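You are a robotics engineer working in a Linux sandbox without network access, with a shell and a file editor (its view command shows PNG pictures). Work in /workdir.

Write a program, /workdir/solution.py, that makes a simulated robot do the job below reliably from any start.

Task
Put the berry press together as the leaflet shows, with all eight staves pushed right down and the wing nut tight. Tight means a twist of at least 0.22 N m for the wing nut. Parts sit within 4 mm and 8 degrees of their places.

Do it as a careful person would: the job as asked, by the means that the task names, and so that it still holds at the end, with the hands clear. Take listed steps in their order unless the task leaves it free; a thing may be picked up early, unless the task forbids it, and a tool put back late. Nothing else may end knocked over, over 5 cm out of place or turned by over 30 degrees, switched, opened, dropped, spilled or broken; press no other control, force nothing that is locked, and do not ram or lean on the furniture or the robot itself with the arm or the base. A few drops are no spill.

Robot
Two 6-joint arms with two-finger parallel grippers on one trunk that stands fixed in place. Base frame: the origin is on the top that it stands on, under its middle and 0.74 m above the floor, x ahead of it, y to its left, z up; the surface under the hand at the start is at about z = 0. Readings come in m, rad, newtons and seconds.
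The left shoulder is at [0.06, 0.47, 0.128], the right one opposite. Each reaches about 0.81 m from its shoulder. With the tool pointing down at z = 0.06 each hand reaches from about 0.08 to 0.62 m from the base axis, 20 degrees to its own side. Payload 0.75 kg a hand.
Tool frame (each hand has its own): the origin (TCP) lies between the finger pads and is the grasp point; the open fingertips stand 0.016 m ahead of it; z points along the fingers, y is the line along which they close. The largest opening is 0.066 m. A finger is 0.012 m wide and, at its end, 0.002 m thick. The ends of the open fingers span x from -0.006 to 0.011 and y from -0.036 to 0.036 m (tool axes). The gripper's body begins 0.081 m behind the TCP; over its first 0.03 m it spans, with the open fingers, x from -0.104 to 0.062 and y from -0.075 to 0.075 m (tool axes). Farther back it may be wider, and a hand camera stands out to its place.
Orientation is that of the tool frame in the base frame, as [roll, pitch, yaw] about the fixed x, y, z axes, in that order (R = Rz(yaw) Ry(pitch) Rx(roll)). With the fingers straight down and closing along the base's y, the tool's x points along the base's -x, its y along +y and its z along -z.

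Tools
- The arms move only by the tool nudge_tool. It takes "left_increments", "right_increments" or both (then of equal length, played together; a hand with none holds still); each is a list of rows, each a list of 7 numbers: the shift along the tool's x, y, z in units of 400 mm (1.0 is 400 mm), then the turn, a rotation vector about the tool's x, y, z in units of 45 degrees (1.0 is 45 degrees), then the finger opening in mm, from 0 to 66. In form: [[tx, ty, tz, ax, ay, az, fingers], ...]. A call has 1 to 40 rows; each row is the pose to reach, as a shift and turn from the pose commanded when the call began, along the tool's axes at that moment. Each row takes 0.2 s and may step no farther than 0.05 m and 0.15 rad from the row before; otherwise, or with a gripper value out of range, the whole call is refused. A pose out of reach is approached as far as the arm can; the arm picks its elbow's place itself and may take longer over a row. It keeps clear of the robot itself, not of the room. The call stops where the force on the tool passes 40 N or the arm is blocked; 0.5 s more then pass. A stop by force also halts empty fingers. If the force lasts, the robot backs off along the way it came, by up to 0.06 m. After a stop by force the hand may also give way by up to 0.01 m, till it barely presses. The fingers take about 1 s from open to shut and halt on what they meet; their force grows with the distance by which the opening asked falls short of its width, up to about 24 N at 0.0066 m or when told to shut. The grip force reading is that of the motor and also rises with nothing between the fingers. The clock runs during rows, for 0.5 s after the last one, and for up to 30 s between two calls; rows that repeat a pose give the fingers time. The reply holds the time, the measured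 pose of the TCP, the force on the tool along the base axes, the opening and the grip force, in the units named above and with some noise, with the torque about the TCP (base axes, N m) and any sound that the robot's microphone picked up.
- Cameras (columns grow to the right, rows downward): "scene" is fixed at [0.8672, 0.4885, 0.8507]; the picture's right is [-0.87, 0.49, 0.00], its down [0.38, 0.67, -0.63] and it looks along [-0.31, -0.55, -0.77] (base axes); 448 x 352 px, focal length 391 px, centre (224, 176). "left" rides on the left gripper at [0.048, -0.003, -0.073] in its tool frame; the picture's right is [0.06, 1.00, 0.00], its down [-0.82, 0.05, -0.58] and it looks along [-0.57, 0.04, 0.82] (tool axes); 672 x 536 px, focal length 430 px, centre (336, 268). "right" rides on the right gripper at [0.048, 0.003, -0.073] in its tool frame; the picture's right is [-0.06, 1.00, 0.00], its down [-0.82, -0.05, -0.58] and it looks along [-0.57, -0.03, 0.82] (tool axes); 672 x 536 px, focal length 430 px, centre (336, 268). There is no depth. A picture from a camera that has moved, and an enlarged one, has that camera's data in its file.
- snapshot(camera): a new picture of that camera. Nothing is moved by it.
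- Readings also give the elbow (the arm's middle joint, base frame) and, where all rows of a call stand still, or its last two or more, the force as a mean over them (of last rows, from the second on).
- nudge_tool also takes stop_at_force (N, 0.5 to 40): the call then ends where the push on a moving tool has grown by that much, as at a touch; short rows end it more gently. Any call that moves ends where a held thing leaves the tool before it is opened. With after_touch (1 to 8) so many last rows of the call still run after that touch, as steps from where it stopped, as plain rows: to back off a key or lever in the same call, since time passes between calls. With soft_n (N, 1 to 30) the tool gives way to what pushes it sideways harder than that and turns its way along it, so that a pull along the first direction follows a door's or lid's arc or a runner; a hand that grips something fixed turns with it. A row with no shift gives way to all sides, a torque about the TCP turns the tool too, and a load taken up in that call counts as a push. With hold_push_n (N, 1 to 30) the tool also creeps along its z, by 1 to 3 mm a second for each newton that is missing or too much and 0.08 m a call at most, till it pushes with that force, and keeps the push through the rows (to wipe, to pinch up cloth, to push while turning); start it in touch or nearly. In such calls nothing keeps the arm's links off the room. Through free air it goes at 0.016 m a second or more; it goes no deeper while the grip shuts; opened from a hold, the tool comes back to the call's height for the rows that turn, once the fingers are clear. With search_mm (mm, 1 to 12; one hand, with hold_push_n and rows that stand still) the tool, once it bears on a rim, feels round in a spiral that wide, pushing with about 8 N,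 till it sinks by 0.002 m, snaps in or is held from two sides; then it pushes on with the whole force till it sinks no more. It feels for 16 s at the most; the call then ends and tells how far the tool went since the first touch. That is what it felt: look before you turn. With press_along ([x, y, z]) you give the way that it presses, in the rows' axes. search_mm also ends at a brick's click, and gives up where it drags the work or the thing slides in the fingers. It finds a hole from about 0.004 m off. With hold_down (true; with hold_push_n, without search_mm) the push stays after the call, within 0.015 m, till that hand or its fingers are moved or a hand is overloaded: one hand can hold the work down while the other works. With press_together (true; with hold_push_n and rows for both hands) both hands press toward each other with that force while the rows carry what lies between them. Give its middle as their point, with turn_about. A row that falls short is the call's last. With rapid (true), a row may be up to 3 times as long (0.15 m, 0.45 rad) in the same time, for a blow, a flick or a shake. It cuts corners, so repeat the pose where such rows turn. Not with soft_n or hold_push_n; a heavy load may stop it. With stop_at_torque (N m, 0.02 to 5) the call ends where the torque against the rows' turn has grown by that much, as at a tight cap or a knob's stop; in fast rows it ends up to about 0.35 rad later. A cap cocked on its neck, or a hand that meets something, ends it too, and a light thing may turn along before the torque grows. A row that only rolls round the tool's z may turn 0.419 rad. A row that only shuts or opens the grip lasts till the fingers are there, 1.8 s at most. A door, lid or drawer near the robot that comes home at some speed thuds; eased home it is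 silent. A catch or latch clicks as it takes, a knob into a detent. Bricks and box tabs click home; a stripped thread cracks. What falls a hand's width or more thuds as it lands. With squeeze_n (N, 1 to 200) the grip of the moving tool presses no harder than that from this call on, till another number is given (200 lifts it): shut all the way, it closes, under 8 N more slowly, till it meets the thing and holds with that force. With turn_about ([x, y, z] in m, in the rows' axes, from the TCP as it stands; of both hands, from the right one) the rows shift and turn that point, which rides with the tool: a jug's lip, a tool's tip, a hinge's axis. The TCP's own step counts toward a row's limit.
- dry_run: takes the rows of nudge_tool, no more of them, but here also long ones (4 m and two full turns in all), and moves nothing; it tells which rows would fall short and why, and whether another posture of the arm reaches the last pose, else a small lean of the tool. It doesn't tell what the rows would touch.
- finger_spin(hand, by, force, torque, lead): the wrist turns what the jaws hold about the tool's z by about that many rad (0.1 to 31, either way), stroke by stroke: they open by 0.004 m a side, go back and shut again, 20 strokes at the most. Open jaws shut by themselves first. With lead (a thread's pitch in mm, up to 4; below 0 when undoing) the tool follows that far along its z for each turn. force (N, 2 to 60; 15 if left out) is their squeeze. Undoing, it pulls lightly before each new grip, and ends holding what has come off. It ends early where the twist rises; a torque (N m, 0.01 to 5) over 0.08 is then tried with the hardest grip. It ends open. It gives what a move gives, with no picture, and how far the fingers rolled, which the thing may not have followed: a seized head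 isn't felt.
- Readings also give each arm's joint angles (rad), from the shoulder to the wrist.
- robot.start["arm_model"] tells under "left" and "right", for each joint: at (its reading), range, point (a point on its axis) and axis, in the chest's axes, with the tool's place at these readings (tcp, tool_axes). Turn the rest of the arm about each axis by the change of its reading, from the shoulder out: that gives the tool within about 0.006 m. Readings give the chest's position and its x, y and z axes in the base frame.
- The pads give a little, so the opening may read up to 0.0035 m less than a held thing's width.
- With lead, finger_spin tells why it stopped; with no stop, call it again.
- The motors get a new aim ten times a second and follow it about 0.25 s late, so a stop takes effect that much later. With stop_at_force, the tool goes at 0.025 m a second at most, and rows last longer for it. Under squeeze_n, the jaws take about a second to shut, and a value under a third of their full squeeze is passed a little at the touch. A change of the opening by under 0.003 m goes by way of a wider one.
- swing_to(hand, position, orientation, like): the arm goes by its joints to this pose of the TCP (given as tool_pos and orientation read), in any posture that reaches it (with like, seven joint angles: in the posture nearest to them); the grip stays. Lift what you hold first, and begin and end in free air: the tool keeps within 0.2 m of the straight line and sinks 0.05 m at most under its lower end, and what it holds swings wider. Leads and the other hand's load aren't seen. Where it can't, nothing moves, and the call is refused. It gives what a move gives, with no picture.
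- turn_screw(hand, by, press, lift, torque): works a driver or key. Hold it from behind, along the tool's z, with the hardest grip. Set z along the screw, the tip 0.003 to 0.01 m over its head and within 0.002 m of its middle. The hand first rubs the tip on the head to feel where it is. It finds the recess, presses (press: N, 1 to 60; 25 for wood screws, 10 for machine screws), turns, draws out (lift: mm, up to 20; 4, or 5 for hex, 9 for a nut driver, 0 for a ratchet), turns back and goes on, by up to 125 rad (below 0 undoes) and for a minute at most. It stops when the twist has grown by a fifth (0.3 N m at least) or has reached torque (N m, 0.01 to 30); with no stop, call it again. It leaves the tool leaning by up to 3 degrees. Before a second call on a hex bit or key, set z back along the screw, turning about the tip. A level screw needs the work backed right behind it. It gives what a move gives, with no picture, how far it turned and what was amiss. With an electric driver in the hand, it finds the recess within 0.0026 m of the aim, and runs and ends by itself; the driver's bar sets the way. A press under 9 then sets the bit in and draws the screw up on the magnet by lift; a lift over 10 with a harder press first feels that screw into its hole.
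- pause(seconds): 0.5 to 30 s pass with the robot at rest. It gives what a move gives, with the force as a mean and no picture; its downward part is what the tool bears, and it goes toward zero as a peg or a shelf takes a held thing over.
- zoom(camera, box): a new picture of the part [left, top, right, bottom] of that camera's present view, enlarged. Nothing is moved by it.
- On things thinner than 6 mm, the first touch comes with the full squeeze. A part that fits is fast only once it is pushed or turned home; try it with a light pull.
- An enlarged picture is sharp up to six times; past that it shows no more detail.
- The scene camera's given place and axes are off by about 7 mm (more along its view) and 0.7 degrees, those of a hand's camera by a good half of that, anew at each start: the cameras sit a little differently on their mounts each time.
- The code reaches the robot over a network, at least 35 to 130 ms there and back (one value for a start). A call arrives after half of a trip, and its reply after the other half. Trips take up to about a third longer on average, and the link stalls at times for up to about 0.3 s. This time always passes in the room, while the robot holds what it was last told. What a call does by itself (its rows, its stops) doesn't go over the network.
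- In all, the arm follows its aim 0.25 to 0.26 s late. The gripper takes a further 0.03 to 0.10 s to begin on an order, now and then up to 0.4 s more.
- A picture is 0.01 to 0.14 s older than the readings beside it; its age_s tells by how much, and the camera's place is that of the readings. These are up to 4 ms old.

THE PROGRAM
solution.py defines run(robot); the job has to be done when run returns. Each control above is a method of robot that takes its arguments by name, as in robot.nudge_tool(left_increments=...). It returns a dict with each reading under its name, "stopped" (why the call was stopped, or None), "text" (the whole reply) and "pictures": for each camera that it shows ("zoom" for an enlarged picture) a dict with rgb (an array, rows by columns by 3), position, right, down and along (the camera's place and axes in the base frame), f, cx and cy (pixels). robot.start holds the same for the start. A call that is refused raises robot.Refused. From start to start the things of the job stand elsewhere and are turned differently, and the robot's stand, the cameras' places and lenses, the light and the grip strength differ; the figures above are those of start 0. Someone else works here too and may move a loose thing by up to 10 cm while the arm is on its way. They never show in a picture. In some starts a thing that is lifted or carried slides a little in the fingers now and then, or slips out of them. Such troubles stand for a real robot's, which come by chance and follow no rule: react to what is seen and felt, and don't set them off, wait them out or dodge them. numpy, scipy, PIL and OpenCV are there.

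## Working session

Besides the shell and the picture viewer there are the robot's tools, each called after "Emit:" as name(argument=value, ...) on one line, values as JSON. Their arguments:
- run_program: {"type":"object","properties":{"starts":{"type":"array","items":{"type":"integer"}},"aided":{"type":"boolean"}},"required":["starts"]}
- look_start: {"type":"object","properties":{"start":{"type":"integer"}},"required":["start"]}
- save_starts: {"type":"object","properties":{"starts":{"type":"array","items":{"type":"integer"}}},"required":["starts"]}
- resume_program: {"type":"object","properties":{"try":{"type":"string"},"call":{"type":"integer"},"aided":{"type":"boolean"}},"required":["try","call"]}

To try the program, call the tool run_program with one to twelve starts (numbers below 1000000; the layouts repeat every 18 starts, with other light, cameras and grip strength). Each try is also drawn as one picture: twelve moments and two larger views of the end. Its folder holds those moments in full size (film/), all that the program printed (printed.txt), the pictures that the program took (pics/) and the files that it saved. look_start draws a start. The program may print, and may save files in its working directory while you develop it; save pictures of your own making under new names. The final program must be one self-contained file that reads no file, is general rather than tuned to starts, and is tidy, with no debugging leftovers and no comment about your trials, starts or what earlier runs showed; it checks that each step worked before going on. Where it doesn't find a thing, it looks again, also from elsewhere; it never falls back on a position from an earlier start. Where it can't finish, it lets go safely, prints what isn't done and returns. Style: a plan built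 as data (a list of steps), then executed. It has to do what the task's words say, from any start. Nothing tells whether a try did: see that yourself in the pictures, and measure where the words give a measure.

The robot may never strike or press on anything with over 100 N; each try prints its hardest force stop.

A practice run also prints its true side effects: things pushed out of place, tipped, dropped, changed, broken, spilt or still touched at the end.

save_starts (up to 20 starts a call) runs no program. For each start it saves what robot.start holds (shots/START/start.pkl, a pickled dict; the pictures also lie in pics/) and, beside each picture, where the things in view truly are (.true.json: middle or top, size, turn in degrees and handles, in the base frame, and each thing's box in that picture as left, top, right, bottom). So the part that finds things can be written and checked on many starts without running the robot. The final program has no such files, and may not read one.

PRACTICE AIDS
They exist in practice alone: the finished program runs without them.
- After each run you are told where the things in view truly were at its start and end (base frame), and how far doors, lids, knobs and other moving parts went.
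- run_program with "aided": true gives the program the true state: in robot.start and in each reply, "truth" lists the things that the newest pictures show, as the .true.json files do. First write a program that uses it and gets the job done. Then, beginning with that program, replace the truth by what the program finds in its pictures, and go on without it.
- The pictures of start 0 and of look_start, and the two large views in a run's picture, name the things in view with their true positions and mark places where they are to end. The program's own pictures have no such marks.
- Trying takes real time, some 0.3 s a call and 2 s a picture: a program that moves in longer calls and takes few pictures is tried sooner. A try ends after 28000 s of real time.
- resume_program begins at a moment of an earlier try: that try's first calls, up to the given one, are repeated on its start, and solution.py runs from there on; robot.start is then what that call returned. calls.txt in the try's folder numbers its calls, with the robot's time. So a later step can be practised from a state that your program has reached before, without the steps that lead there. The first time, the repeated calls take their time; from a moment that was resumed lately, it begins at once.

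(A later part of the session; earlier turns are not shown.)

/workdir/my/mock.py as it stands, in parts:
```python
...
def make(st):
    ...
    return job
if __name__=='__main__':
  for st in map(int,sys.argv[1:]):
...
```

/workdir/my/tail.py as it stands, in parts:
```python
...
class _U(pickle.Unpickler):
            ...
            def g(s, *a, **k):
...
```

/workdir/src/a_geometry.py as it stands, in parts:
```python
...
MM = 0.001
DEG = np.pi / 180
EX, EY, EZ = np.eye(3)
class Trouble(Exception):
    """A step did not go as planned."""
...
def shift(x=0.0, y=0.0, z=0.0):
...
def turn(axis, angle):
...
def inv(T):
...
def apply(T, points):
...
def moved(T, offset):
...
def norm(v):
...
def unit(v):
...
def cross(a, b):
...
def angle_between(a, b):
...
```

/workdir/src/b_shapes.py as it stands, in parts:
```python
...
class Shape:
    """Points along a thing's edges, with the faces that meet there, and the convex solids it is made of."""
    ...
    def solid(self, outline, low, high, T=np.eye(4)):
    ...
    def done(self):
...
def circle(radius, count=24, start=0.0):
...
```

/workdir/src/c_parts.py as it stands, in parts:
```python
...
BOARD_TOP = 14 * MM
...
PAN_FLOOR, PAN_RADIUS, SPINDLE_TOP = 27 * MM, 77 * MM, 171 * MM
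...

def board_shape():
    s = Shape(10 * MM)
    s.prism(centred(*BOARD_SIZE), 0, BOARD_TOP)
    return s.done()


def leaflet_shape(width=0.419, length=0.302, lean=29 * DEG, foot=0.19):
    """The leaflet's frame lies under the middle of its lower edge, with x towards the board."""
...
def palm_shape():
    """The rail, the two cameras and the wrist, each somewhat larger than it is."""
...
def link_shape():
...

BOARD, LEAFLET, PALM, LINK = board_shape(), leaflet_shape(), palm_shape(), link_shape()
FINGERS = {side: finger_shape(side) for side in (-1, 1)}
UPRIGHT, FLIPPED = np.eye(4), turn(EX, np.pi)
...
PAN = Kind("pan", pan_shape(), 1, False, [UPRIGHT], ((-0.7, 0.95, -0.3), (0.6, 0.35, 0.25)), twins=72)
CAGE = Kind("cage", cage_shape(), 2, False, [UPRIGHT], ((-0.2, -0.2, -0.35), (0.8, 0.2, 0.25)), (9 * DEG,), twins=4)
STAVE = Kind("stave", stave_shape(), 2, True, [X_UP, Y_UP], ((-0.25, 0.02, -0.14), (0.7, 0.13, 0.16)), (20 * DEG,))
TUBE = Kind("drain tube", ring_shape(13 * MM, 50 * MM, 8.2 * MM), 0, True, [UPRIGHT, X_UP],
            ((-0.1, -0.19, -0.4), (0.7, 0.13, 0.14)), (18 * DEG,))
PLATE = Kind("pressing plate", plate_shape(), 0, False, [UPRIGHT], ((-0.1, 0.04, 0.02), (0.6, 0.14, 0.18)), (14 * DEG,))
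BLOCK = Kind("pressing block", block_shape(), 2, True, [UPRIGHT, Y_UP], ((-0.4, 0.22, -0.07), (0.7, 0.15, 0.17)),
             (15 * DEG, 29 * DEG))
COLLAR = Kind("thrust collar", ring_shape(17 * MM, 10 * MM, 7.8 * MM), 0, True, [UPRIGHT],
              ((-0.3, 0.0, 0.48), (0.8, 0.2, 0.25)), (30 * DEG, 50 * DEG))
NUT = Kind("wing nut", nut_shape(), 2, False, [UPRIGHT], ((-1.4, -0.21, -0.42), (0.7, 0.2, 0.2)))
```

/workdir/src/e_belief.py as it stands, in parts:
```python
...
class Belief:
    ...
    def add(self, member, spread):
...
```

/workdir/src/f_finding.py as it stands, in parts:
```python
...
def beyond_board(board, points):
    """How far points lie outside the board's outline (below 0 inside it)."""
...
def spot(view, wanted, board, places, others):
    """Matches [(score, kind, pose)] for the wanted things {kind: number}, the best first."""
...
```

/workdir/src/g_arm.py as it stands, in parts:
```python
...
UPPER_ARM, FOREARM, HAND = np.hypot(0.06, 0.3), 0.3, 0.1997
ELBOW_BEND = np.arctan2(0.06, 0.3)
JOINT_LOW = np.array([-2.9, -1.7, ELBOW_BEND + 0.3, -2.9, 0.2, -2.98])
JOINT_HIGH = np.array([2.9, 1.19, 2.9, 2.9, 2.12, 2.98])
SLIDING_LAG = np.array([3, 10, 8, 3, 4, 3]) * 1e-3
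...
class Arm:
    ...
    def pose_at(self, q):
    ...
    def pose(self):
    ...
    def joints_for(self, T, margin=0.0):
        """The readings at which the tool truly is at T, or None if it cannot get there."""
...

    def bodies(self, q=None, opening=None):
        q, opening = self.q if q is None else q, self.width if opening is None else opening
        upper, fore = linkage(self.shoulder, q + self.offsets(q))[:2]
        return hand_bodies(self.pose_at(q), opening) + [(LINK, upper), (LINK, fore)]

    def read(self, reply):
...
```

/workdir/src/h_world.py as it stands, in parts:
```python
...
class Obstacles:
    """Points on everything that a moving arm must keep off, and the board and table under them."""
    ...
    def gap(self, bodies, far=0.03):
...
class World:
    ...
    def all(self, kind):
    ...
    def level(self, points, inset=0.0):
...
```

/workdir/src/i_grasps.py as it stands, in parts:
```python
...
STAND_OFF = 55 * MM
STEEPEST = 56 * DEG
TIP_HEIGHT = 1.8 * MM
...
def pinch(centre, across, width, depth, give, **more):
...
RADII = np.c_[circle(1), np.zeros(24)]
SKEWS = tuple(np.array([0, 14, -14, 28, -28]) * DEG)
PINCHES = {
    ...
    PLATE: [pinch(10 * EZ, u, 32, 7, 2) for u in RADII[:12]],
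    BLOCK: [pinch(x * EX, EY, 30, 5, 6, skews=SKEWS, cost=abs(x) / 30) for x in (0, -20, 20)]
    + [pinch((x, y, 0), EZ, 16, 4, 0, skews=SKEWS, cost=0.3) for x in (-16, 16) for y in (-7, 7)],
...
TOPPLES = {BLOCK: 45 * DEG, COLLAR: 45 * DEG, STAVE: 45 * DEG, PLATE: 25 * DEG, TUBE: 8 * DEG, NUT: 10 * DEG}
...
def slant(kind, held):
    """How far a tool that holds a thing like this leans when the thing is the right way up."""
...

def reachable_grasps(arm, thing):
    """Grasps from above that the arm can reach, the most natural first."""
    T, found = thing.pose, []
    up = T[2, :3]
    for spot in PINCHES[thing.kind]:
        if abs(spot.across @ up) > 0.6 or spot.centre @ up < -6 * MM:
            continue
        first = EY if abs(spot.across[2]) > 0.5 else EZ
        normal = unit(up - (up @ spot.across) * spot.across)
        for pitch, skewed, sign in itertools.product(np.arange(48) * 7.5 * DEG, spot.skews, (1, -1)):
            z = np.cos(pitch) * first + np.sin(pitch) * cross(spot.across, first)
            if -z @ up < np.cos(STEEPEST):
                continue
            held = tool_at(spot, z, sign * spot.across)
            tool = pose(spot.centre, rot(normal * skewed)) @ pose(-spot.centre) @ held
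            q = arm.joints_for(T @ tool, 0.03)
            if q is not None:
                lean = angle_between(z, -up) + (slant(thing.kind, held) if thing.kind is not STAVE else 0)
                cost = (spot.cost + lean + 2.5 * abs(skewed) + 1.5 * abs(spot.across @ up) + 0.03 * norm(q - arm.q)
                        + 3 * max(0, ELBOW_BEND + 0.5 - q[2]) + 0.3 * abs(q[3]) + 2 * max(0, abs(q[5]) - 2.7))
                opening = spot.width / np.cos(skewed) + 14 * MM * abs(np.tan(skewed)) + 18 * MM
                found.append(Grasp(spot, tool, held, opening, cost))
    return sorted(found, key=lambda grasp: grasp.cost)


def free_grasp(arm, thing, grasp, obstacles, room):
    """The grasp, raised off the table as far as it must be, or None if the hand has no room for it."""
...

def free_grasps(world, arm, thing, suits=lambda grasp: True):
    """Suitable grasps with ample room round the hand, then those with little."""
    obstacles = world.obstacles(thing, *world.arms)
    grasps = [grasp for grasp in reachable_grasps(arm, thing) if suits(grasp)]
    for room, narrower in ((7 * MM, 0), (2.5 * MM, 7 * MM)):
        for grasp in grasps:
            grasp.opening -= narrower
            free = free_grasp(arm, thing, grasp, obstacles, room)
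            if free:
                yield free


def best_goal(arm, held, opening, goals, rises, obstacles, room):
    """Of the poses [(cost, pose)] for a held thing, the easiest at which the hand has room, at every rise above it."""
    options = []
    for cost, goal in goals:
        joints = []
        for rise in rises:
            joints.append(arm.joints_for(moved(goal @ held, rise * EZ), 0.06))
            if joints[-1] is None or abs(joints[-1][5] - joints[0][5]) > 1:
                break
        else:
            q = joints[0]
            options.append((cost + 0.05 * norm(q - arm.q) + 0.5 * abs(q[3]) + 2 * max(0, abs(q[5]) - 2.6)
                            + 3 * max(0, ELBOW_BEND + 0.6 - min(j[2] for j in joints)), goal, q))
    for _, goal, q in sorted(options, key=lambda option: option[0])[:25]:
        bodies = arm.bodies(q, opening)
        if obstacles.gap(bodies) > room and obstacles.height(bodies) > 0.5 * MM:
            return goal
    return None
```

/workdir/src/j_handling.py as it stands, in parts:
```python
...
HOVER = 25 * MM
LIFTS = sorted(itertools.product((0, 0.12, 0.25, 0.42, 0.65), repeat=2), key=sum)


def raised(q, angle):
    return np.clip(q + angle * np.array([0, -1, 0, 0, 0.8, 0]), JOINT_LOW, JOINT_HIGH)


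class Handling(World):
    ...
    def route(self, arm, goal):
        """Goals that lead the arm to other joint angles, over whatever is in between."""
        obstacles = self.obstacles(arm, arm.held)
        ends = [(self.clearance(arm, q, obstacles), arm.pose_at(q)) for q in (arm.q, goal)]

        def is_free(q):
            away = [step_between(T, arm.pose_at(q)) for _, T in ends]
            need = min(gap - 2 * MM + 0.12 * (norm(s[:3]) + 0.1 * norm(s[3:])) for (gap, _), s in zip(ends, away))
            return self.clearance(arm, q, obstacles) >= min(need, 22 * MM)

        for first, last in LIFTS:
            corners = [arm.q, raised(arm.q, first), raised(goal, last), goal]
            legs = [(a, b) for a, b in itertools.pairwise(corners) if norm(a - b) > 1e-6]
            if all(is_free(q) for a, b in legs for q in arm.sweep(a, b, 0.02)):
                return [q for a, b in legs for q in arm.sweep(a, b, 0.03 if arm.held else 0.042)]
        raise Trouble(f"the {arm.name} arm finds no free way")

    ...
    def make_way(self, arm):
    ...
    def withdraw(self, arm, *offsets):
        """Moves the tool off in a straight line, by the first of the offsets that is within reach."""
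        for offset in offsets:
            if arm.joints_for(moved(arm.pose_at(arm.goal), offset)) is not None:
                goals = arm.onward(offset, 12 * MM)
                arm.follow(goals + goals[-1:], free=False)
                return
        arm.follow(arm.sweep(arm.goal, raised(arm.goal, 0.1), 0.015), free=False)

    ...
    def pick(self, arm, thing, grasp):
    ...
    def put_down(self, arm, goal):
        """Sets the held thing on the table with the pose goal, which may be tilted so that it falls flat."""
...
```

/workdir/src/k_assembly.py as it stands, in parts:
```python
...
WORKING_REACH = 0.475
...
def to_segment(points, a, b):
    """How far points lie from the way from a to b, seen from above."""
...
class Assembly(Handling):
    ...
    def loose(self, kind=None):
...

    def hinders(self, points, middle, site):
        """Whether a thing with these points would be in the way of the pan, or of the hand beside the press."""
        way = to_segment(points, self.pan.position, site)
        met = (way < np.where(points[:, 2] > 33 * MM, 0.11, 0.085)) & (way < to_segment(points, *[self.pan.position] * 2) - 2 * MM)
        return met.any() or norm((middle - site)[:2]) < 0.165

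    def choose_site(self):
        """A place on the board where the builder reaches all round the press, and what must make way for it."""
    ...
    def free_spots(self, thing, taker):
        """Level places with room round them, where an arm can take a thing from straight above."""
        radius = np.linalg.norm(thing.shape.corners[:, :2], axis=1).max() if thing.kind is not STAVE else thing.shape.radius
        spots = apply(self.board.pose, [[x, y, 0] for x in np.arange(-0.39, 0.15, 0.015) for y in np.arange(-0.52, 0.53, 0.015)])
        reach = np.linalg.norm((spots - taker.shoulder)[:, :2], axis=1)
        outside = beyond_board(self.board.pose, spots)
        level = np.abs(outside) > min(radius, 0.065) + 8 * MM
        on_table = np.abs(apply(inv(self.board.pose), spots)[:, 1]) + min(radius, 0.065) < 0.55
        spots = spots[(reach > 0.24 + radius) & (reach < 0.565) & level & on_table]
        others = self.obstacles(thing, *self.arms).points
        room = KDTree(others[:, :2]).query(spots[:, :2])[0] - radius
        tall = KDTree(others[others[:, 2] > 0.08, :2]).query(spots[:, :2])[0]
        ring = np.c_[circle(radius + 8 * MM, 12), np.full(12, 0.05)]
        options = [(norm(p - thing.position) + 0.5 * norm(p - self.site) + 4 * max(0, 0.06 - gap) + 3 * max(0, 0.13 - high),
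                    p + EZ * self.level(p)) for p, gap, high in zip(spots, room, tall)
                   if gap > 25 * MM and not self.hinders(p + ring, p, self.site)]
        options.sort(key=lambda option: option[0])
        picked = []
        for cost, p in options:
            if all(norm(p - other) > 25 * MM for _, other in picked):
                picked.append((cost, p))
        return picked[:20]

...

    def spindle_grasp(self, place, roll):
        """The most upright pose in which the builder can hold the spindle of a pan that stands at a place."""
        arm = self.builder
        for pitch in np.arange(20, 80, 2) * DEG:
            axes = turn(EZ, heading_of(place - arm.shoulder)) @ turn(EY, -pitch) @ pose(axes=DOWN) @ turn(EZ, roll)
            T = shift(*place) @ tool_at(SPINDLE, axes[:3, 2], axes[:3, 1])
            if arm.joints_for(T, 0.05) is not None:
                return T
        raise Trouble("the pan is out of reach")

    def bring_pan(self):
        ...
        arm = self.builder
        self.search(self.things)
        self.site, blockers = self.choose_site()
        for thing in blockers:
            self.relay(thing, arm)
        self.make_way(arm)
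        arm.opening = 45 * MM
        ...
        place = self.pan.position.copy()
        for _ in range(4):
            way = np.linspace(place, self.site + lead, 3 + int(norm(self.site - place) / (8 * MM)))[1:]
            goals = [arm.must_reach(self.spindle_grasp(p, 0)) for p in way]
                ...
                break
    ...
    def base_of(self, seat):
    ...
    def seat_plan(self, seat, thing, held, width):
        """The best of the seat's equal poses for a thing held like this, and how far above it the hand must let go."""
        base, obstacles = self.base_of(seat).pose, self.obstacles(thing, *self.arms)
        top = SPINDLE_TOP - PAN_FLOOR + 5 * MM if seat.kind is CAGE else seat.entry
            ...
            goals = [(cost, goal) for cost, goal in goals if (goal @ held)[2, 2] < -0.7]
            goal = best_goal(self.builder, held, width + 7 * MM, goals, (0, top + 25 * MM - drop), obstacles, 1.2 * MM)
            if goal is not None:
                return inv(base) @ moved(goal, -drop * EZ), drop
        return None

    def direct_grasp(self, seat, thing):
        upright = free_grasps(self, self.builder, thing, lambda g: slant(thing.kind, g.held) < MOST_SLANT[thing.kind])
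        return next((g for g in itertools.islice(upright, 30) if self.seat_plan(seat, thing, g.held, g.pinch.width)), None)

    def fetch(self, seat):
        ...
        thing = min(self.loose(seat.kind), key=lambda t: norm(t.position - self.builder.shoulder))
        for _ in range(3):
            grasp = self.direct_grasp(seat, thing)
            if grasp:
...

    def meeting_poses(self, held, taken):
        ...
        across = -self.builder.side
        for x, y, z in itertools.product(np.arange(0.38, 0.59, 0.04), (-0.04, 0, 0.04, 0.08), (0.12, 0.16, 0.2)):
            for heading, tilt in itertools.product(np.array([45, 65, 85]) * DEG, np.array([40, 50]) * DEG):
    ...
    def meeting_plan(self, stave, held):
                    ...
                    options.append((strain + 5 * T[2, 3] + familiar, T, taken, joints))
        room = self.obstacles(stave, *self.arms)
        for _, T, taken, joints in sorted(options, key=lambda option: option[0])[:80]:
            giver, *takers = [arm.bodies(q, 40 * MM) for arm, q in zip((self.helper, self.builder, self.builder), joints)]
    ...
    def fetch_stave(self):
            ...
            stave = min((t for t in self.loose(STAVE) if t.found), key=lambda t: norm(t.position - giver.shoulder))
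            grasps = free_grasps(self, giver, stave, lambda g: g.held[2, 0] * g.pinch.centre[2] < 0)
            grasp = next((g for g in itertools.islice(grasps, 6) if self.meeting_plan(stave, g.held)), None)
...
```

```bash
cd /workdir; python3 - <<'EOF'
p='/workdir/src/j_handling.py'; s=open(p).read()
s=s.replace('''LIFTS = sorted(itertools.product((0, 0.12, 0.25, 0.42, 0.65), repeat=2), key=sum)


def raised(q, angle):
    return np.clip(q + angle * np.array([0, -1, 0, 0, 0.8, 0]), JOINT_LOW, JOINT_HIGH)
''','''LIFTS = sorted(itertools.product((0, 0.05, 0.1, 0.17, 0.27), repeat=2), key=sum)
''')
s=s.replace("raised(arm.q, first), raised(goal, last)","arm.raised(arm.q, first), arm.raised(goal, last)").replace("raised(arm.goal, 0.1)","arm.raised(arm.goal, 0.05)")
s=s.replace("gap - 2 * MM + 0.12 *","gap - 2 * MM + 0.08 *")
open(p,'w').write(s)
p='/workdir/src/g_arm.py'; s=open(p).read()
s=s.replace('''    def bodies(self''','''    def raised(self, q, height):
        """Joint angles with the tool so much higher, drawn in as far as that takes."""
        T = self.pose_at(q)
        for inward in np.arange(0, 0.3, 0.01) if height else ():
            above = self.joints_for(moved(T, height * EZ + inward * unit((self.shoulder - T[:3, 3]) * [1, 1, 0])))
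            if above is not None and abs(above[5] - q[5]) < 1:
                return above
        return np.clip(q + height * np.array([0, -2.2, 0, 0, 1.8, 0]), JOINT_LOW, JOINT_HIGH) if height else q

    def bodies(self''')
open(p,'w').write(s)
p='/workdir/src/k_assembly.py'; s=open(p).read()
s=s.replace("reach > 0.24 + radius","reach > 0.19 + radius")
open(p,'w').write(s)
EOF
cd my; export OMP_NUM_THREADS=1 OPENBLAS_NUM_THREADS=1; python3 mock.py 0 1 2 3 4 5 6 7 8 > /tmp/o1 & python3 mock.py 9 10 11 12 13 14 15 16 17 > /tmp/o2; wait; cat /tmp/o1 /tmp/o2 | sed 's/board err \[[^]]*\]//'
```

```text
0 33s 222 calls 2122 rows  R:tube(t30 s60) ->0.52,-0.33 SITE [ 0.43 -0.18] R:cage(t11 s0) R:tube(t0 s0) R:plate(t1 s15) R:block(t0 s0) R:block(t15 s15) L:collar(t45 s75) ->0.39,-0.01 R:collar(t0 s0) FAIL fit the wing nut: neither hand can get at the wing nut ['fit_part', 'fetch', 'relay', 'relay_plan']
1 30s 209 calls 1955 rows  R:cage(t0 s0) ->0.24,-0.25 SITE [ 0.43 -0.18] R:cage(t0 s0) R:tube(t0 s0) R:plate(t2 s15) R:block(t12 s7) R:block(t53 s90) ->0.60,-0.29 R:block(t0 s0) FAIL fit the thrust collar: neither hand can get at the thrust collar ['fit_part', 'fetch', 'relay', 'relay_plan']
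2 31s 198 calls 1801 rows  R:cage(t0 s0) ->0.24,-0.24 R:tube(t1 s0) ->0.33,-0.33 SITE [ 0.44 -0.18] R:cage(t0 s0) R:tube(t0 s0) R:plate(t6 s8) R:block(t20 s0) FAIL fit the upper block: neither hand can get at the pressing block ['fit_part', 'fetch', 'relay', 'relay_plan']
3 6s 4 calls 37 rows  FAIL bring the pan within reach: neither hand can get at the cage ['bring_pan', 'relay', 'relay_plan']
4 6s 4 calls 38 rows  FAIL bring the pan within reach: neither hand can get at the cage ['bring_pan', 'relay', 'relay_plan']
5 43s 235 calls 2160 rows  R:cage(t0 s0) ->0.27,-0.29 R:block(t0 s0) ->0.35,-0.44 SITE [ 0.43 -0.18] R:cage(t0 s0) R:tube(t45 s45) ->0.38,-0.01 R:tube(t0 s0) R:plate(t0 s0) R:block(t0 s0) R:block(t16 s0) L:collar(t38 s38) ->0.38,-0.01 R:collar(t0 s0) FAIL fit the wing nut: neither hand can get at the wing nut ['fit_part', 'fetch', 'relay', 'relay_plan']
6 7s 4 calls 42 rows  FAIL bring the pan within reach: neither hand can get at the cage ['bring_pan', 'relay', 'relay_plan']
7 47s 207 calls 1902 rows  R:cage(t0 s0) ->0.16,-0.22 R:tube(t0 s0) ->0.27,-0.31 SITE [ 0.42 -0.22] R:cage(t0 s0) R:tube(t0 s0) R:plate(t5 s8) R:block(t8 s7) R:block(t22 s22) FAIL fit the thrust collar: neither hand can get at the thrust collar ['fit_part', 'fetch', 'relay', 'relay_plan']
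8 8s 4 calls 39 rows  FAIL bring the pan within reach: neither hand can get at the cage ['bring_pan', 'relay', 'relay_plan']
9 33s 225 calls 2004 rows  R:cage(t0 s8) ->0.27,-0.30 SITE [ 0.42 -0.16] R:cage(t0 s0) R:tube(t15 s15) ->0.59,-0.28 R:tube(t0 s0) R:plate(t30 s30) R:block(t0 s0) R:block(t52 s52) ->0.59,-0.28 R:block(t0 s0) R:collar(t30 s30) FAIL fit the wing nut: neither hand can get at the wing nut ['fit_part', 'fetch', 'relay', 'relay_plan']
10 15s 39 calls 313 rows  R:cage(t0 s0) ->0.45,-0.31 SITE [ 0.38 -0.12] R:cage(t0 s0) ->0.24,0.31 FAIL fit stave 1: a stave had to be moved first ['fit_part', 'fetch_stave']
11 36s 219 calls 2096 rows  R:block(t0 s0) ->0.33,-0.32 R:block(t0 s0) ->0.36,-0.46 SITE [ 0.48 -0.25] R:cage(t10 s0) R:tube(t0 s0) R:plate(t45 s45) ->0.62,-0.46 R:plate(t0 s0) R:block(t0 s0) R:block(t0 s0) FAIL fit the thrust collar: neither hand can get at the thrust collar ['fit_part', 'fetch', 'relay', 'relay_plan']
12 6s 4 calls 36 rows  FAIL bring the pan within reach: neither hand can get at the cage ['bring_pan', 'relay', 'relay_plan']
13 9s 20 calls 162 rows  R:cage(t8 s0) ->0.31,-0.35 R:block(t0 s0) ->0.31,-0.17 FAIL bring the pan within reach: the right arm finds no free way ['bring_pan', 'travel', 'route']
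14 6s 4 calls 37 rows  FAIL bring the pan within reach: neither hand can get at the cage ['bring_pan', 'relay', 'relay_plan']
15 7s 4 calls 37 rows  FAIL bring the pan within reach: neither hand can get at the cage ['bring_pan', 'relay', 'relay_plan']
16 34s 160 calls 1505 rows  R:block(t0 s0) ->0.49,-0.36 SITE [ 0.45 -0.2 ] R:cage(t9 s0) FAIL fit the drain tube: neither hand can get at the drain tube ['fit_part', 'fetch', 'relay', 'relay_plan']
17 7s 4 calls 31 rows  FAIL bring the pan within reach: neither hand can get at the cage ['bring_pan', 'relay', 'relay_plan']
```

```bash
cd /workdir/my; export OMP_NUM_THREADS=1 OPENBLAS_NUM_THREADS=1; cat > top.py <<'EOF'
from mock import *
COL={PAN:(0,0,220),CAGE:(120,120,120),STAVE:(60,100,160),TUBE:(200,100,0),PLATE:(0,170,255),BLOCK:(30,40,120),COLLAR:(0,200,200),NUT:(0,0,0)}
def draw(job,S=420,spots=()):
    im=np.full((int(.75*S),int(1.15*S),3),255,np.uint8)
    P=lambda p:np.round(np.stack([(.52-np.asarray(p)[...,1])*S,(.78-np.asarray(p)[...,0])*S],-1)).astype(np.int32)
    cv2.fillConvexPoly(im,cv2.convexHull(P(apply(job.board.pose,BOARD.corners))),(200,230,250))
    cv2.fillConvexPoly(im,cv2.convexHull(P(apply(job.leaflet,LEAFLET.corners))),(220,220,220))
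    for a in job.arms:
        for r in(.1,.475,.58,.72): cv2.circle(im,P(a.shoulder).tolist(),int(r*S),(150,200,150),1)
    for t in job.things:
        for pc in t.shape.pieces: cv2.fillConvexPoly(im,cv2.convexHull(P(apply(t.pose,pc))),COL[t.kind])
    if job.site is not None: cv2.circle(im,P(job.site).tolist(),int(.077*S),(0,0,255),1)
    for c,p in spots: cv2.circle(im,P(p).tolist(),2,(0,160,0),-1)
    return im
if __name__=='__main__':
    ims=[]
    for st in range(18):
        job=make(st); job.site=job.choose_site()[0]; im=draw(job,400); cv2.putText(im,str(st),(5,20),0,.7,(255,0,255),2); ims.append(im)
    ims+=[ims[0]*0]*2
    cv2.imwrite('a.png',np.vstack([np.hstack(ims[k:k+4]) for k in range(0,20,4)]))
EOF
python3 top.py
```

```text
(no output)
```

View /workdir/my/a.png

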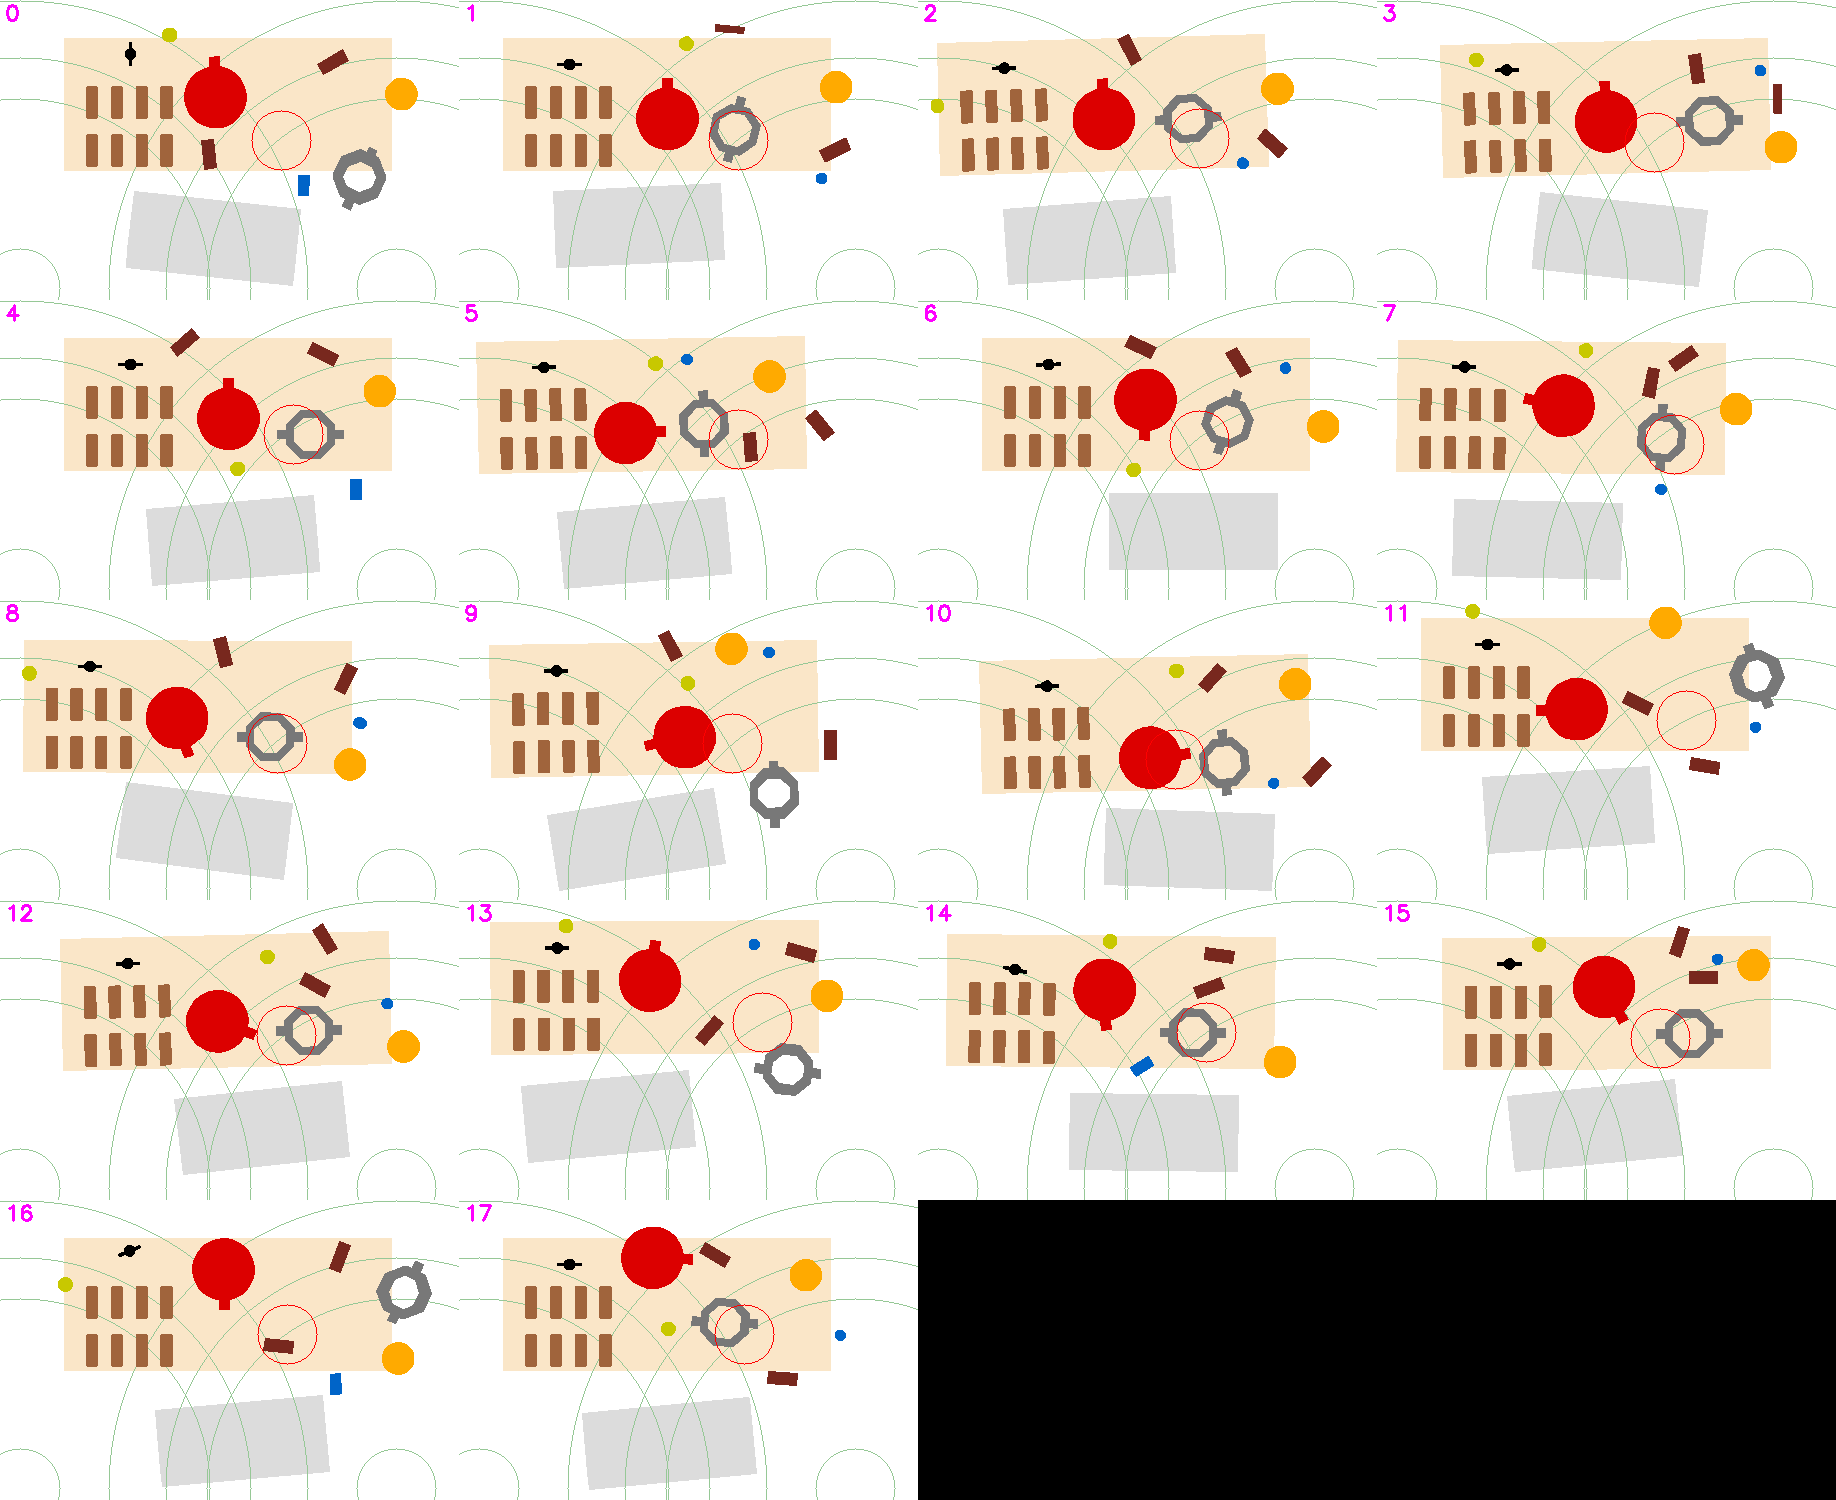

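```bash
cd /workdir; python3 - <<'EOF'
p='/workdir/src/i_grasps.py'; s=open(p).read()
s=s.replace('''def free_grasps(world, arm, thing, suits=lambda grasp: True):
    """Suitable grasps with ample room round the hand, then those with little."""
    obstacles = world.obstacles(thing, *world.arms)
''','''def free_grasps(arm, thing, obstacles, suits):
    """Suitable grasps with ample room round the hand, then those with little."""
''')
s=s[:s.index('def best_goal')]+'''def best_goal(arm, held, opening, goals, rises, fits):
    """Of the poses [(cost, pose)] for a held thing, the easiest that fits and is in reach at each rise above it."""
    options = []
    for cost, goal in goals:
        joints = []
        for rise in rises:
            joints.append(arm.joints_for(moved(goal @ held, rise * EZ), 0.06))
            if joints[-1] is None or abs(joints[-1][5] - joints[0][5]) > 1:
                break
        else:
            q = joints[0]
            options.append((cost + 0.05 * norm(q - arm.q) + 0.5 * abs(q[3]) + 2 * max(0, abs(q[5]) - 2.6)
                            + 2 * max(0, ELBOW_BEND + 0.6 - min(j[2] for j in joints)), goal, q))
    options.sort(key=lambda option: option[0])
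    return next(((cost, goal) for cost, goal, q in options[:120] if fits(goal, arm.bodies(q, opening))), None)
'''
s=s.replace("STEEPEST = 56 * DEG","STEEPEST = 57 * DEG")
s=s.replace("np.arange(48) * 7.5 * DEG, spot.skews","PITCHES, spot.skews")
s=s.replace("SKEWS = tuple","PITCHES = (np.array([0, 7.5, 15, 22.5, 30, 34, 38, 45, 52, 56, 60, 67.5, 75, 82.5]) + np.c_[0:360:90].astype(float)).ravel() * DEG\nSKEWS = tuple")
s=s.replace("for x in (0, -20, 20)]","for x in (0, -16, 16, -27, 27)]")
open(p,'w').write(s)
p='/workdir/src/g_arm.py'; s=open(p).read()
s=s.replace("JOINT_HIGH = np.array([2.9, 1.19,","JOINT_HIGH = np.array([2.9, 1.21,")
open(p,'w').write(s)
p='/workdir/src/c_parts.py'; s=open(p).read()
s=s.replace('''def board_shape''','''def press_shape():
    """The room that the finished press takes up, however it is turned."""
    s = Shape(8 * MM)
    for radius, low, high in ((84, 0, 88), (60, 88, 108), (40, 108, 160), (8, 160, 172)):
        s.solid(circle(radius * MM), low * MM, high * MM)
    return s.done()


def board_shape''')
s=s.replace("BOARD, LEAFLET, PALM, LINK = board_shape(), leaflet_shape(), palm_shape(), link_shape()","PRESS, BOARD, LEAFLET, PALM, LINK = press_shape(), board_shape(), leaflet_shape(), palm_shape(), link_shape()")
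open(p,'w').write(s)
p='/workdir/src/k_assembly.py'; s=open(p).read()
a=s.index("    def hinders"); b=s.index("    def spindle_grasp")
s=s[:a]+'''    def standing(self, thing):
        """What a hand has to mind as it gets a thing, the arms aside."""
        return self.obstacles(thing, *self.arms)

    def hinders(self, kind, points, site):
        """Whether a thing with these points would be in the way of the pan, or of a hand beside the press."""
        start, spout = self.pan.position, self.pan.pose[:3, :3] @ [0, -0.09, 0]
        for offset, radius, height in ((0 * spout, PAN_RADIUS + 10 * MM, 0), (spout, 35 * MM, 32 * MM)):
            way = to_segment(points, start + offset, site + offset)
            nearing = way < to_segment(points, start + offset, start + offset) - 2 * MM
            if ((way < radius) & nearing & (points[:, 2] > height)).any():
                return True
        return kind is not CAGE and norm((points.mean(0) - site)[:2]) < 0.15

    def is_gettable(self, thing, obstacles):
        return any(next(free_grasps(arm, thing, obstacles, lambda grasp: release_pose(thing.kind, grasp.held) is not None), None)
                   for arm in self.arms)

    def choose_site(self):
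        """A place on the board where the builder reaches all round the press, and what must be moved beforehand."""
        options = []
        for x, y in itertools.product(np.arange(-0.09, 0.091, 0.015), np.arange(-0.33, 0.331, 0.015)):
            site = apply(self.board.pose, [x, y, BOARD_TOP])
            if 0.36 < norm((site - self.builder.shoulder)[:2]) < WORKING_REACH:
                blockers = [t for t in self.loose() if self.hinders(t.kind, apply(t.pose, t.shape.corners), site)]
                cost = 0.5 * norm(site - self.pan.position) + 0.12 * len(blockers) + 1.5 * max(0, 0.22 - abs(site[1]))
                options.append((cost, site, blockers))
        for _, self.site, blockers in sorted(options, key=lambda option: option[0])[:60:3]:
            for thing in self.loose():
                later = Obstacles(self.bodies([thing, self.pan, self.cage, *self.arms]) + [(PRESS, shift(*self.site))], self.board.pose)
                if thing.kind not in (STAVE, CAGE) and thing not in blockers and not self.is_gettable(thing, later):
                    blockers.append(thing)
            if all(self.free_spots(thing, self.builder) for thing in blockers):
                return sorted(blockers, key=lambda thing: -thing.shape.radius)
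        raise Trouble("there is no room to work in")

    def free_spots(self, thing, taker):
        """Level places [(cost, point)] with room round them; the best are where the taker reaches from straight above."""
        radius = {CAGE: 66 * MM, TUBE: 13 * MM}.get(thing.kind, thing.shape.radius)
        grid = np.array([[x, y, 0] for x in np.arange(-0.42, 0.14, 0.015) for y in np.arange(-0.52, 0.53, 0.015)])
        spots = apply(self.board.pose, grid[np.abs(grid[:, 1]) + 0.6 * radius < 0.53])
        reaches = np.linalg.norm((spots - taker.shoulder)[:, :2], axis=1)
        outside = beyond_board(self.board.pose, spots)
        others = self.standing(thing).points
        gaps = KDTree(others[:, :2]).query(spots[:, :2])[0] - radius
        tall = KDTree(others[others[:, 2] > 0.08, :2]).query(spots[:, :2])[0]
        usable = (reaches > 0.17 + radius) & (reaches < 0.68) & ((outside > radius + 0.01) | (outside < -0.5 * radius - 0.012))
        costs = (0.5 * np.linalg.norm(spots - thing.position, axis=1) + 0.3 * np.linalg.norm(spots - self.site, axis=1)
                 + 4 * np.maximum(0, 0.055 - gaps) + 3 * np.maximum(0, 0.13 - tall) + 3 * np.maximum(0, 0.33 - reaches)
                 + 2 * np.maximum(0, reaches - 0.54) + 0.4 * (reaches > 0.572))
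        ring = np.c_[circle(radius + 6 * MM, 12), np.full(12, 0.05)]
        return [(costs[k], spots[k] + EZ * self.level(spots[k])) for k in np.argsort(costs)
                if usable[k] and gaps[k] > 18 * MM and not self.hinders(thing.kind, spots[k] + ring, self.site)]

    def table_plan(self, arm, thing, held, width, spots):
        """The best (cost, pose) in which an arm that holds a thing like this can let go of it at one of the spots."""
        way, obstacles, near = release_pose(thing.kind, held), self.standing(thing), []
        if way is None:
            return None
        reach = 0.6 + HAND * norm((way @ held)[:2, 2])
        for cost, p in spots:
            if len(near) < 14 and norm((p - arm.shoulder)[:2]) < reach - 0.025 and all(norm(p - n) > 25 * MM for _, n in near):
                near.append((cost, p))

        def fits(goal, bodies):
            return (obstacles.gap(bodies) > 9 * MM and obstacles.gap([(thing.shape, goal)]) > 12 * MM
                    and obstacles.height(bodies) > 0 and not self.hinders(thing.kind, apply(goal, thing.shape.corners), self.site))

        goals = [(3 * cost, shift(*p + EZ * (thing.kind.height(way) + 3 * MM)) @ turn(EZ, yaw) @ way)
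                 for cost, p in near for yaw in np.arange(24) * 15 * DEG]
        return best_goal(arm, held, width + 14 * MM, goals, (0, 0.042), fits)

    def set_aside(self, arm, taker):
        """Puts what an arm holds on the table, for the taker."""
        thing = arm.held
        plan = self.table_plan(arm, thing, inv(thing.local), arm.hold.width, self.free_spots(thing, taker))
        if plan is None:
            raise Trouble(f"there is no place to put the {thing.kind.name} down")
        self.put_down(arm, plan[1])

    def relay(self, thing, taker):
        """Moves a thing towards where the taker gets it from straight above, the right way up and out of the way."""
        spots, options = self.free_spots(thing, taker), []
        for arm in self.arms:
            tried = set()

            def style(grasp):
                return round(slant(thing.kind, grasp.held) / (15 * DEG)), grasp.held[2, 0] > 0

            for grasp in free_grasps(arm, thing, self.standing(thing),
                                     lambda g: style(g) not in tried and release_pose(thing.kind, g.held) is not None):
                tried.add(style(grasp))
                plan = self.table_plan(arm, thing, grasp.held, grasp.pinch.width, spots)
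                if plan:
                    options.append((plan[0] + 0.5 * grasp.cost, arm, grasp))
        if not options:
            raise Trouble(f"neither hand can get at the {thing.kind.name}")
        _, arm, grasp = min(options, key=lambda option: option[0])
        self.make_way(arm)
        self.pick(arm, thing, grasp)
        self.set_aside(arm, taker)

'''+s[b:]
s=s.replace('''        self.site, blockers = self.choose_site()
        for thing in blockers:
''','''        for thing in self.choose_site():
''')
s=s.replace('''base, obstacles = self.base_of(seat).pose, self.obstacles(thing, *self.arms)''','''base, obstacles = self.base_of(seat).pose, self.standing(thing)''')
s=s.replace('''            goal = best_goal(self.builder, held, width + 7 * MM, goals, (0, top + 25 * MM - drop), obstacles, 1.2 * MM)
            if goal is not None:
                return inv(base) @ moved(goal, -drop * EZ), drop''','''            plan = best_goal(self.builder, held, width + 7 * MM, goals, (0, top + 25 * MM - drop),
                             lambda _, bodies: obstacles.gap(bodies) > 1.2 * MM)
            if plan:
                return inv(base) @ moved(plan[1], -drop * EZ), drop''')
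s=s.replace("free_grasps(self, self.builder, thing, lambda","free_grasps(self.builder, thing, self.standing(thing), lambda")
s=s.replace("free_grasps(self, giver, stave, lambda","free_grasps(giver, stave, self.standing(stave), lambda")
s=s.replace("room = self.obstacles(stave, *self.arms)","room = self.standing(stave)")
s=s.replace("(-0.04, 0, 0.04, 0.08), (0.12, 0.16, 0.2))","np.arange(-0.04, 0.13, 0.04), (0.12, 0.16, 0.2))")
s=s.replace("key=lambda option: option[0])[:80]","key=lambda option: option[0])[:400]")
s=s.replace("        for _ in range(3):\n            grasp = self.direct_grasp","        for _ in range(4):\n            grasp = self.direct_grasp")
open(p,'w').write(s)
p='/workdir/src/i_grasps.py'; s=open(p).read()
s=s.replace('''def reachable_grasps''','''def release_pose(kind, held):
    """How to turn a thing held like this before letting go: level, or so that it falls level; None if there is no way."""
    rests = [kind.rests[0] @ flip for flip in (UPRIGHT, FLIPPED, turn(EZ, np.pi))[:1 + 2 * kind.flips]]
    rest = min(rests, key=lambda R: (R @ held)[2, 2])
    z = (rest @ held)[:3, 2]
    tip = np.clip(angle_between(z, -EZ) - 45 * DEG, 0, TOPPLES.get(kind, 0))
    return turn(unit(cross(z, -EZ)), tip) @ rest if angle_between(z, -EZ) - tip < 53 * DEG else None


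def reachable_grasps''')
s=s.replace('''    grasps = [grasp for grasp in reachable_grasps(arm, thing) if suits(grasp)]
    for room, narrower in ((7 * MM, 0), (2.5 * MM, 7 * MM)):
        for grasp in grasps:
            grasp.opening -= narrower
            free = free_grasp(arm, thing, grasp, obstacles, room)
''','''    grasps = reachable_grasps(arm, thing)
    for room, narrower in ((7 * MM, 0), (2.5 * MM, 7 * MM)):
        for grasp in filter(suits, grasps):
            free = free_grasp(arm, thing, replace(grasp, opening=grasp.opening - narrower), obstacles, room)
''')
open(p,'w').write(s)
EOF
cd my; export OMP_NUM_THREADS=1 OPENBLAS_NUM_THREADS=1; sed -i "s/LOG.append('board err.*//" mock.py; python3 mock.py 0 1 2 3 4 5 6 7 8 > /tmp/o1 & python3 mock.py 9 10 11 12 13 14 15 16 17 > /tmp/o2; wait; cat /tmp/o1 /tmp/o2 | sed 's/(t0 s0)//g; s/ calls.*rows//'
```

```text
0 77s 240 SITE [ 0.48 -0.24] R:cage(t11 s0) R:tube(t40 s52) ->0.39,-0.43 R:tube R:plate(t1 s15) R:block R:block(t15 s15) L:collar(t45 s75) ->0.39,-0.07 R:collar L:nut(t22 s23) ->0.39,-0.04 R:nut OK
1 71s 246 R:cage ->0.27,-0.26 R:collar(t52 s52) ->0.58,-0.32 SITE [ 0.46 -0.22] R:cage R:tube R:plate(t2 s15) R:block(t12 s7) R:block(t56 s90) ->0.42,-0.46 R:block R:collar L:nut(t30 s30) ->0.40,-0.02 R:nut OK
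2 81s 254 R:cage ->0.27,-0.23 R:tube(t1 s0) ->0.47,-0.45 SITE [ 0.45 -0.21] R:cage R:tube R:plate(t6 s8) R:block(t20 s0) R:block(t45 s45) ->0.50,-0.42 R:block L:collar(t19 s34) ->0.39,-0.01 R:collar L:nut(t30 s30) ->0.39,-0.01 R:nut OK
3 67s 247 R:cage ->0.49,-0.38 SITE [ 0.46 -0.22] R:cage R:tube R:plate(t6 s8) R:block(t6 s90) ->0.42,-0.42 R:block R:block(t8 s8) L:collar(t7 s8) ->0.38,-0.02 R:collar(t7 s7) L:nut(t15 s15) ->0.38,-0.02 R:nut OK
4 81s 263 R:cage ->0.43,-0.54 SITE [ 0.46 -0.23] R:cage R:tube(t38 s52) ->0.40,-0.43 R:tube R:plate R:block(t15 s15) L:block(t45 s45) ->0.45,-0.06 R:block R:collar(t1 s0) L:nut(t23 s22) ->0.39,-0.03 R:nut(t7 s8) ->0.39,-0.03 R:nut(t7 s8) ->0.39,-0.03 R:nut(t7 s8) ->0.39,-0.03 FAIL fit the wing nut: the wing nut cannot be taken the right way ['fit_part', 'fetch']
5 73s 254 R:cage ->0.62,-0.42 R:block ->0.28,-0.26 SITE [ 0.43 -0.22] R:cage R:tube(t38 s38) ->0.38,-0.04 R:tube R:plate R:block R:block(t16 s0) L:collar(t38 s38) ->0.38,-0.04 R:collar L:nut(t15 s15) ->0.38,-0.04 R:nut OK
6 14s 12 R:cage ->0.61,-0.54 FAIL bring the pan within reach: neither hand can get at the pressing block ['bring_pan', 'relay']
7 17s 20 R:cage ->0.36,-0.43 R:block(t8 s7) ->0.63,-0.45 FAIL bring the pan within reach: neither hand can get at the thrust collar ['bring_pan', 'relay']
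8 62s 247 R:cage ->0.26,-0.30 SITE [ 0.45 -0.22] R:cage R:tube(t7 s0) R:plate(t1 s0) R:block R:block(t52 s52) ->0.53,-0.42 R:block L:collar(t22 s23) ->0.38,-0.02 R:collar L:nut(t15 s15) ->0.38,-0.02 R:nut OK
9 75s 236 SITE [ 0.47 -0.24] R:cage(t8 s0) R:tube(t15 s15) ->0.58,-0.41 R:tube R:plate(t30 s30) R:block R:block(t52 s52) ->0.50,-0.43 R:block R:collar(t23 s23) L:nut(t15 s15) ->0.39,-0.02 R:nut OK
10 26s 40 R:cage ->0.48,-0.54 SITE [ 0.39 -0.23] R:cage FAIL fit stave 1: the right arm finds no free way ['fit_part', 'travel', 'route']
11 18s 20 R:block ->0.33,-0.29 R:block ->0.39,-0.50 FAIL bring the pan within reach: neither hand can get at the thrust collar ['bring_pan', 'relay']
12 69s 153 R:cage ->0.61,-0.53 R:block ->0.57,-0.34 R:collar(t30 s30) ->0.46,-0.38 SITE [ 0.46 -0.22] R:cage ->0.41,0.05 FAIL fit stave 7: the right arm finds no free way ['fit_part', 'set_aside', 'pd', 'put_down', 'travel', 'route']
13 53s 141 R:cage(t8 s0) ->0.31,-0.25 R:block ->0.40,-0.43 SITE [ 0.47 -0.24] R:cage FAIL fit stave 7: the left arm finds no free way ['fit_part', 'fetch_stave', 'travel', 'route']
14 89s 273 R:cage ->0.52,-0.45 R:block ->0.60,-0.33 SITE [ 0.46 -0.23] R:cage L:tube(t36 s52) ->0.39,-0.09 R:tube R:plate(t2 s15) R:block R:block(t30 s30) L:collar(t52 s52) ->0.39,-0.09 R:collar L:nut(t7 s7) ->0.39,-0.03 L:nut(t15 s15) ->0.39,-0.03 L:nut(t15 s15) ->0.39,-0.03 L:nut(t15 s15) ->0.39,-0.03 FAIL fit the wing nut: the wing nut cannot be taken the right way ['fit_part', 'fetch']
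15 86s 265 R:cage ->0.45,-0.38 SITE [ 0.45 -0.22] R:cage R:tube(t8 s8) ->0.51,-0.42 R:tube R:plate R:block R:block(t31 s30) L:collar(t38 s38) ->0.39,-0.02 R:collar(t7 s7) L:nut(t22 s22) ->0.40,-0.02 R:nut(t7 s8) ->0.40,-0.02 R:nut(t7 s8) ->0.40,-0.02 R:nut(t7 s8) ->0.40,-0.02 FAIL fit the wing nut: the wing nut cannot be taken the right way ['fit_part', 'fetch']
16 68s 240 R:tube(t38 s52) ->0.43,-0.57 SITE [ 0.48 -0.32] R:cage(t9 s0) R:tube R:plate(t0 s15) R:block R:block(t8 s7) L:collar(t22 s23) ->0.39,-0.04 R:collar(t15 s15) L:nut(t30 s30) ->0.40,-0.09 R:nut OK
17 14s 12 R:cage ->0.55,-0.49 FAIL bring the pan within reach: neither hand can get at the pressing block ['bring_pan', 'relay']
```

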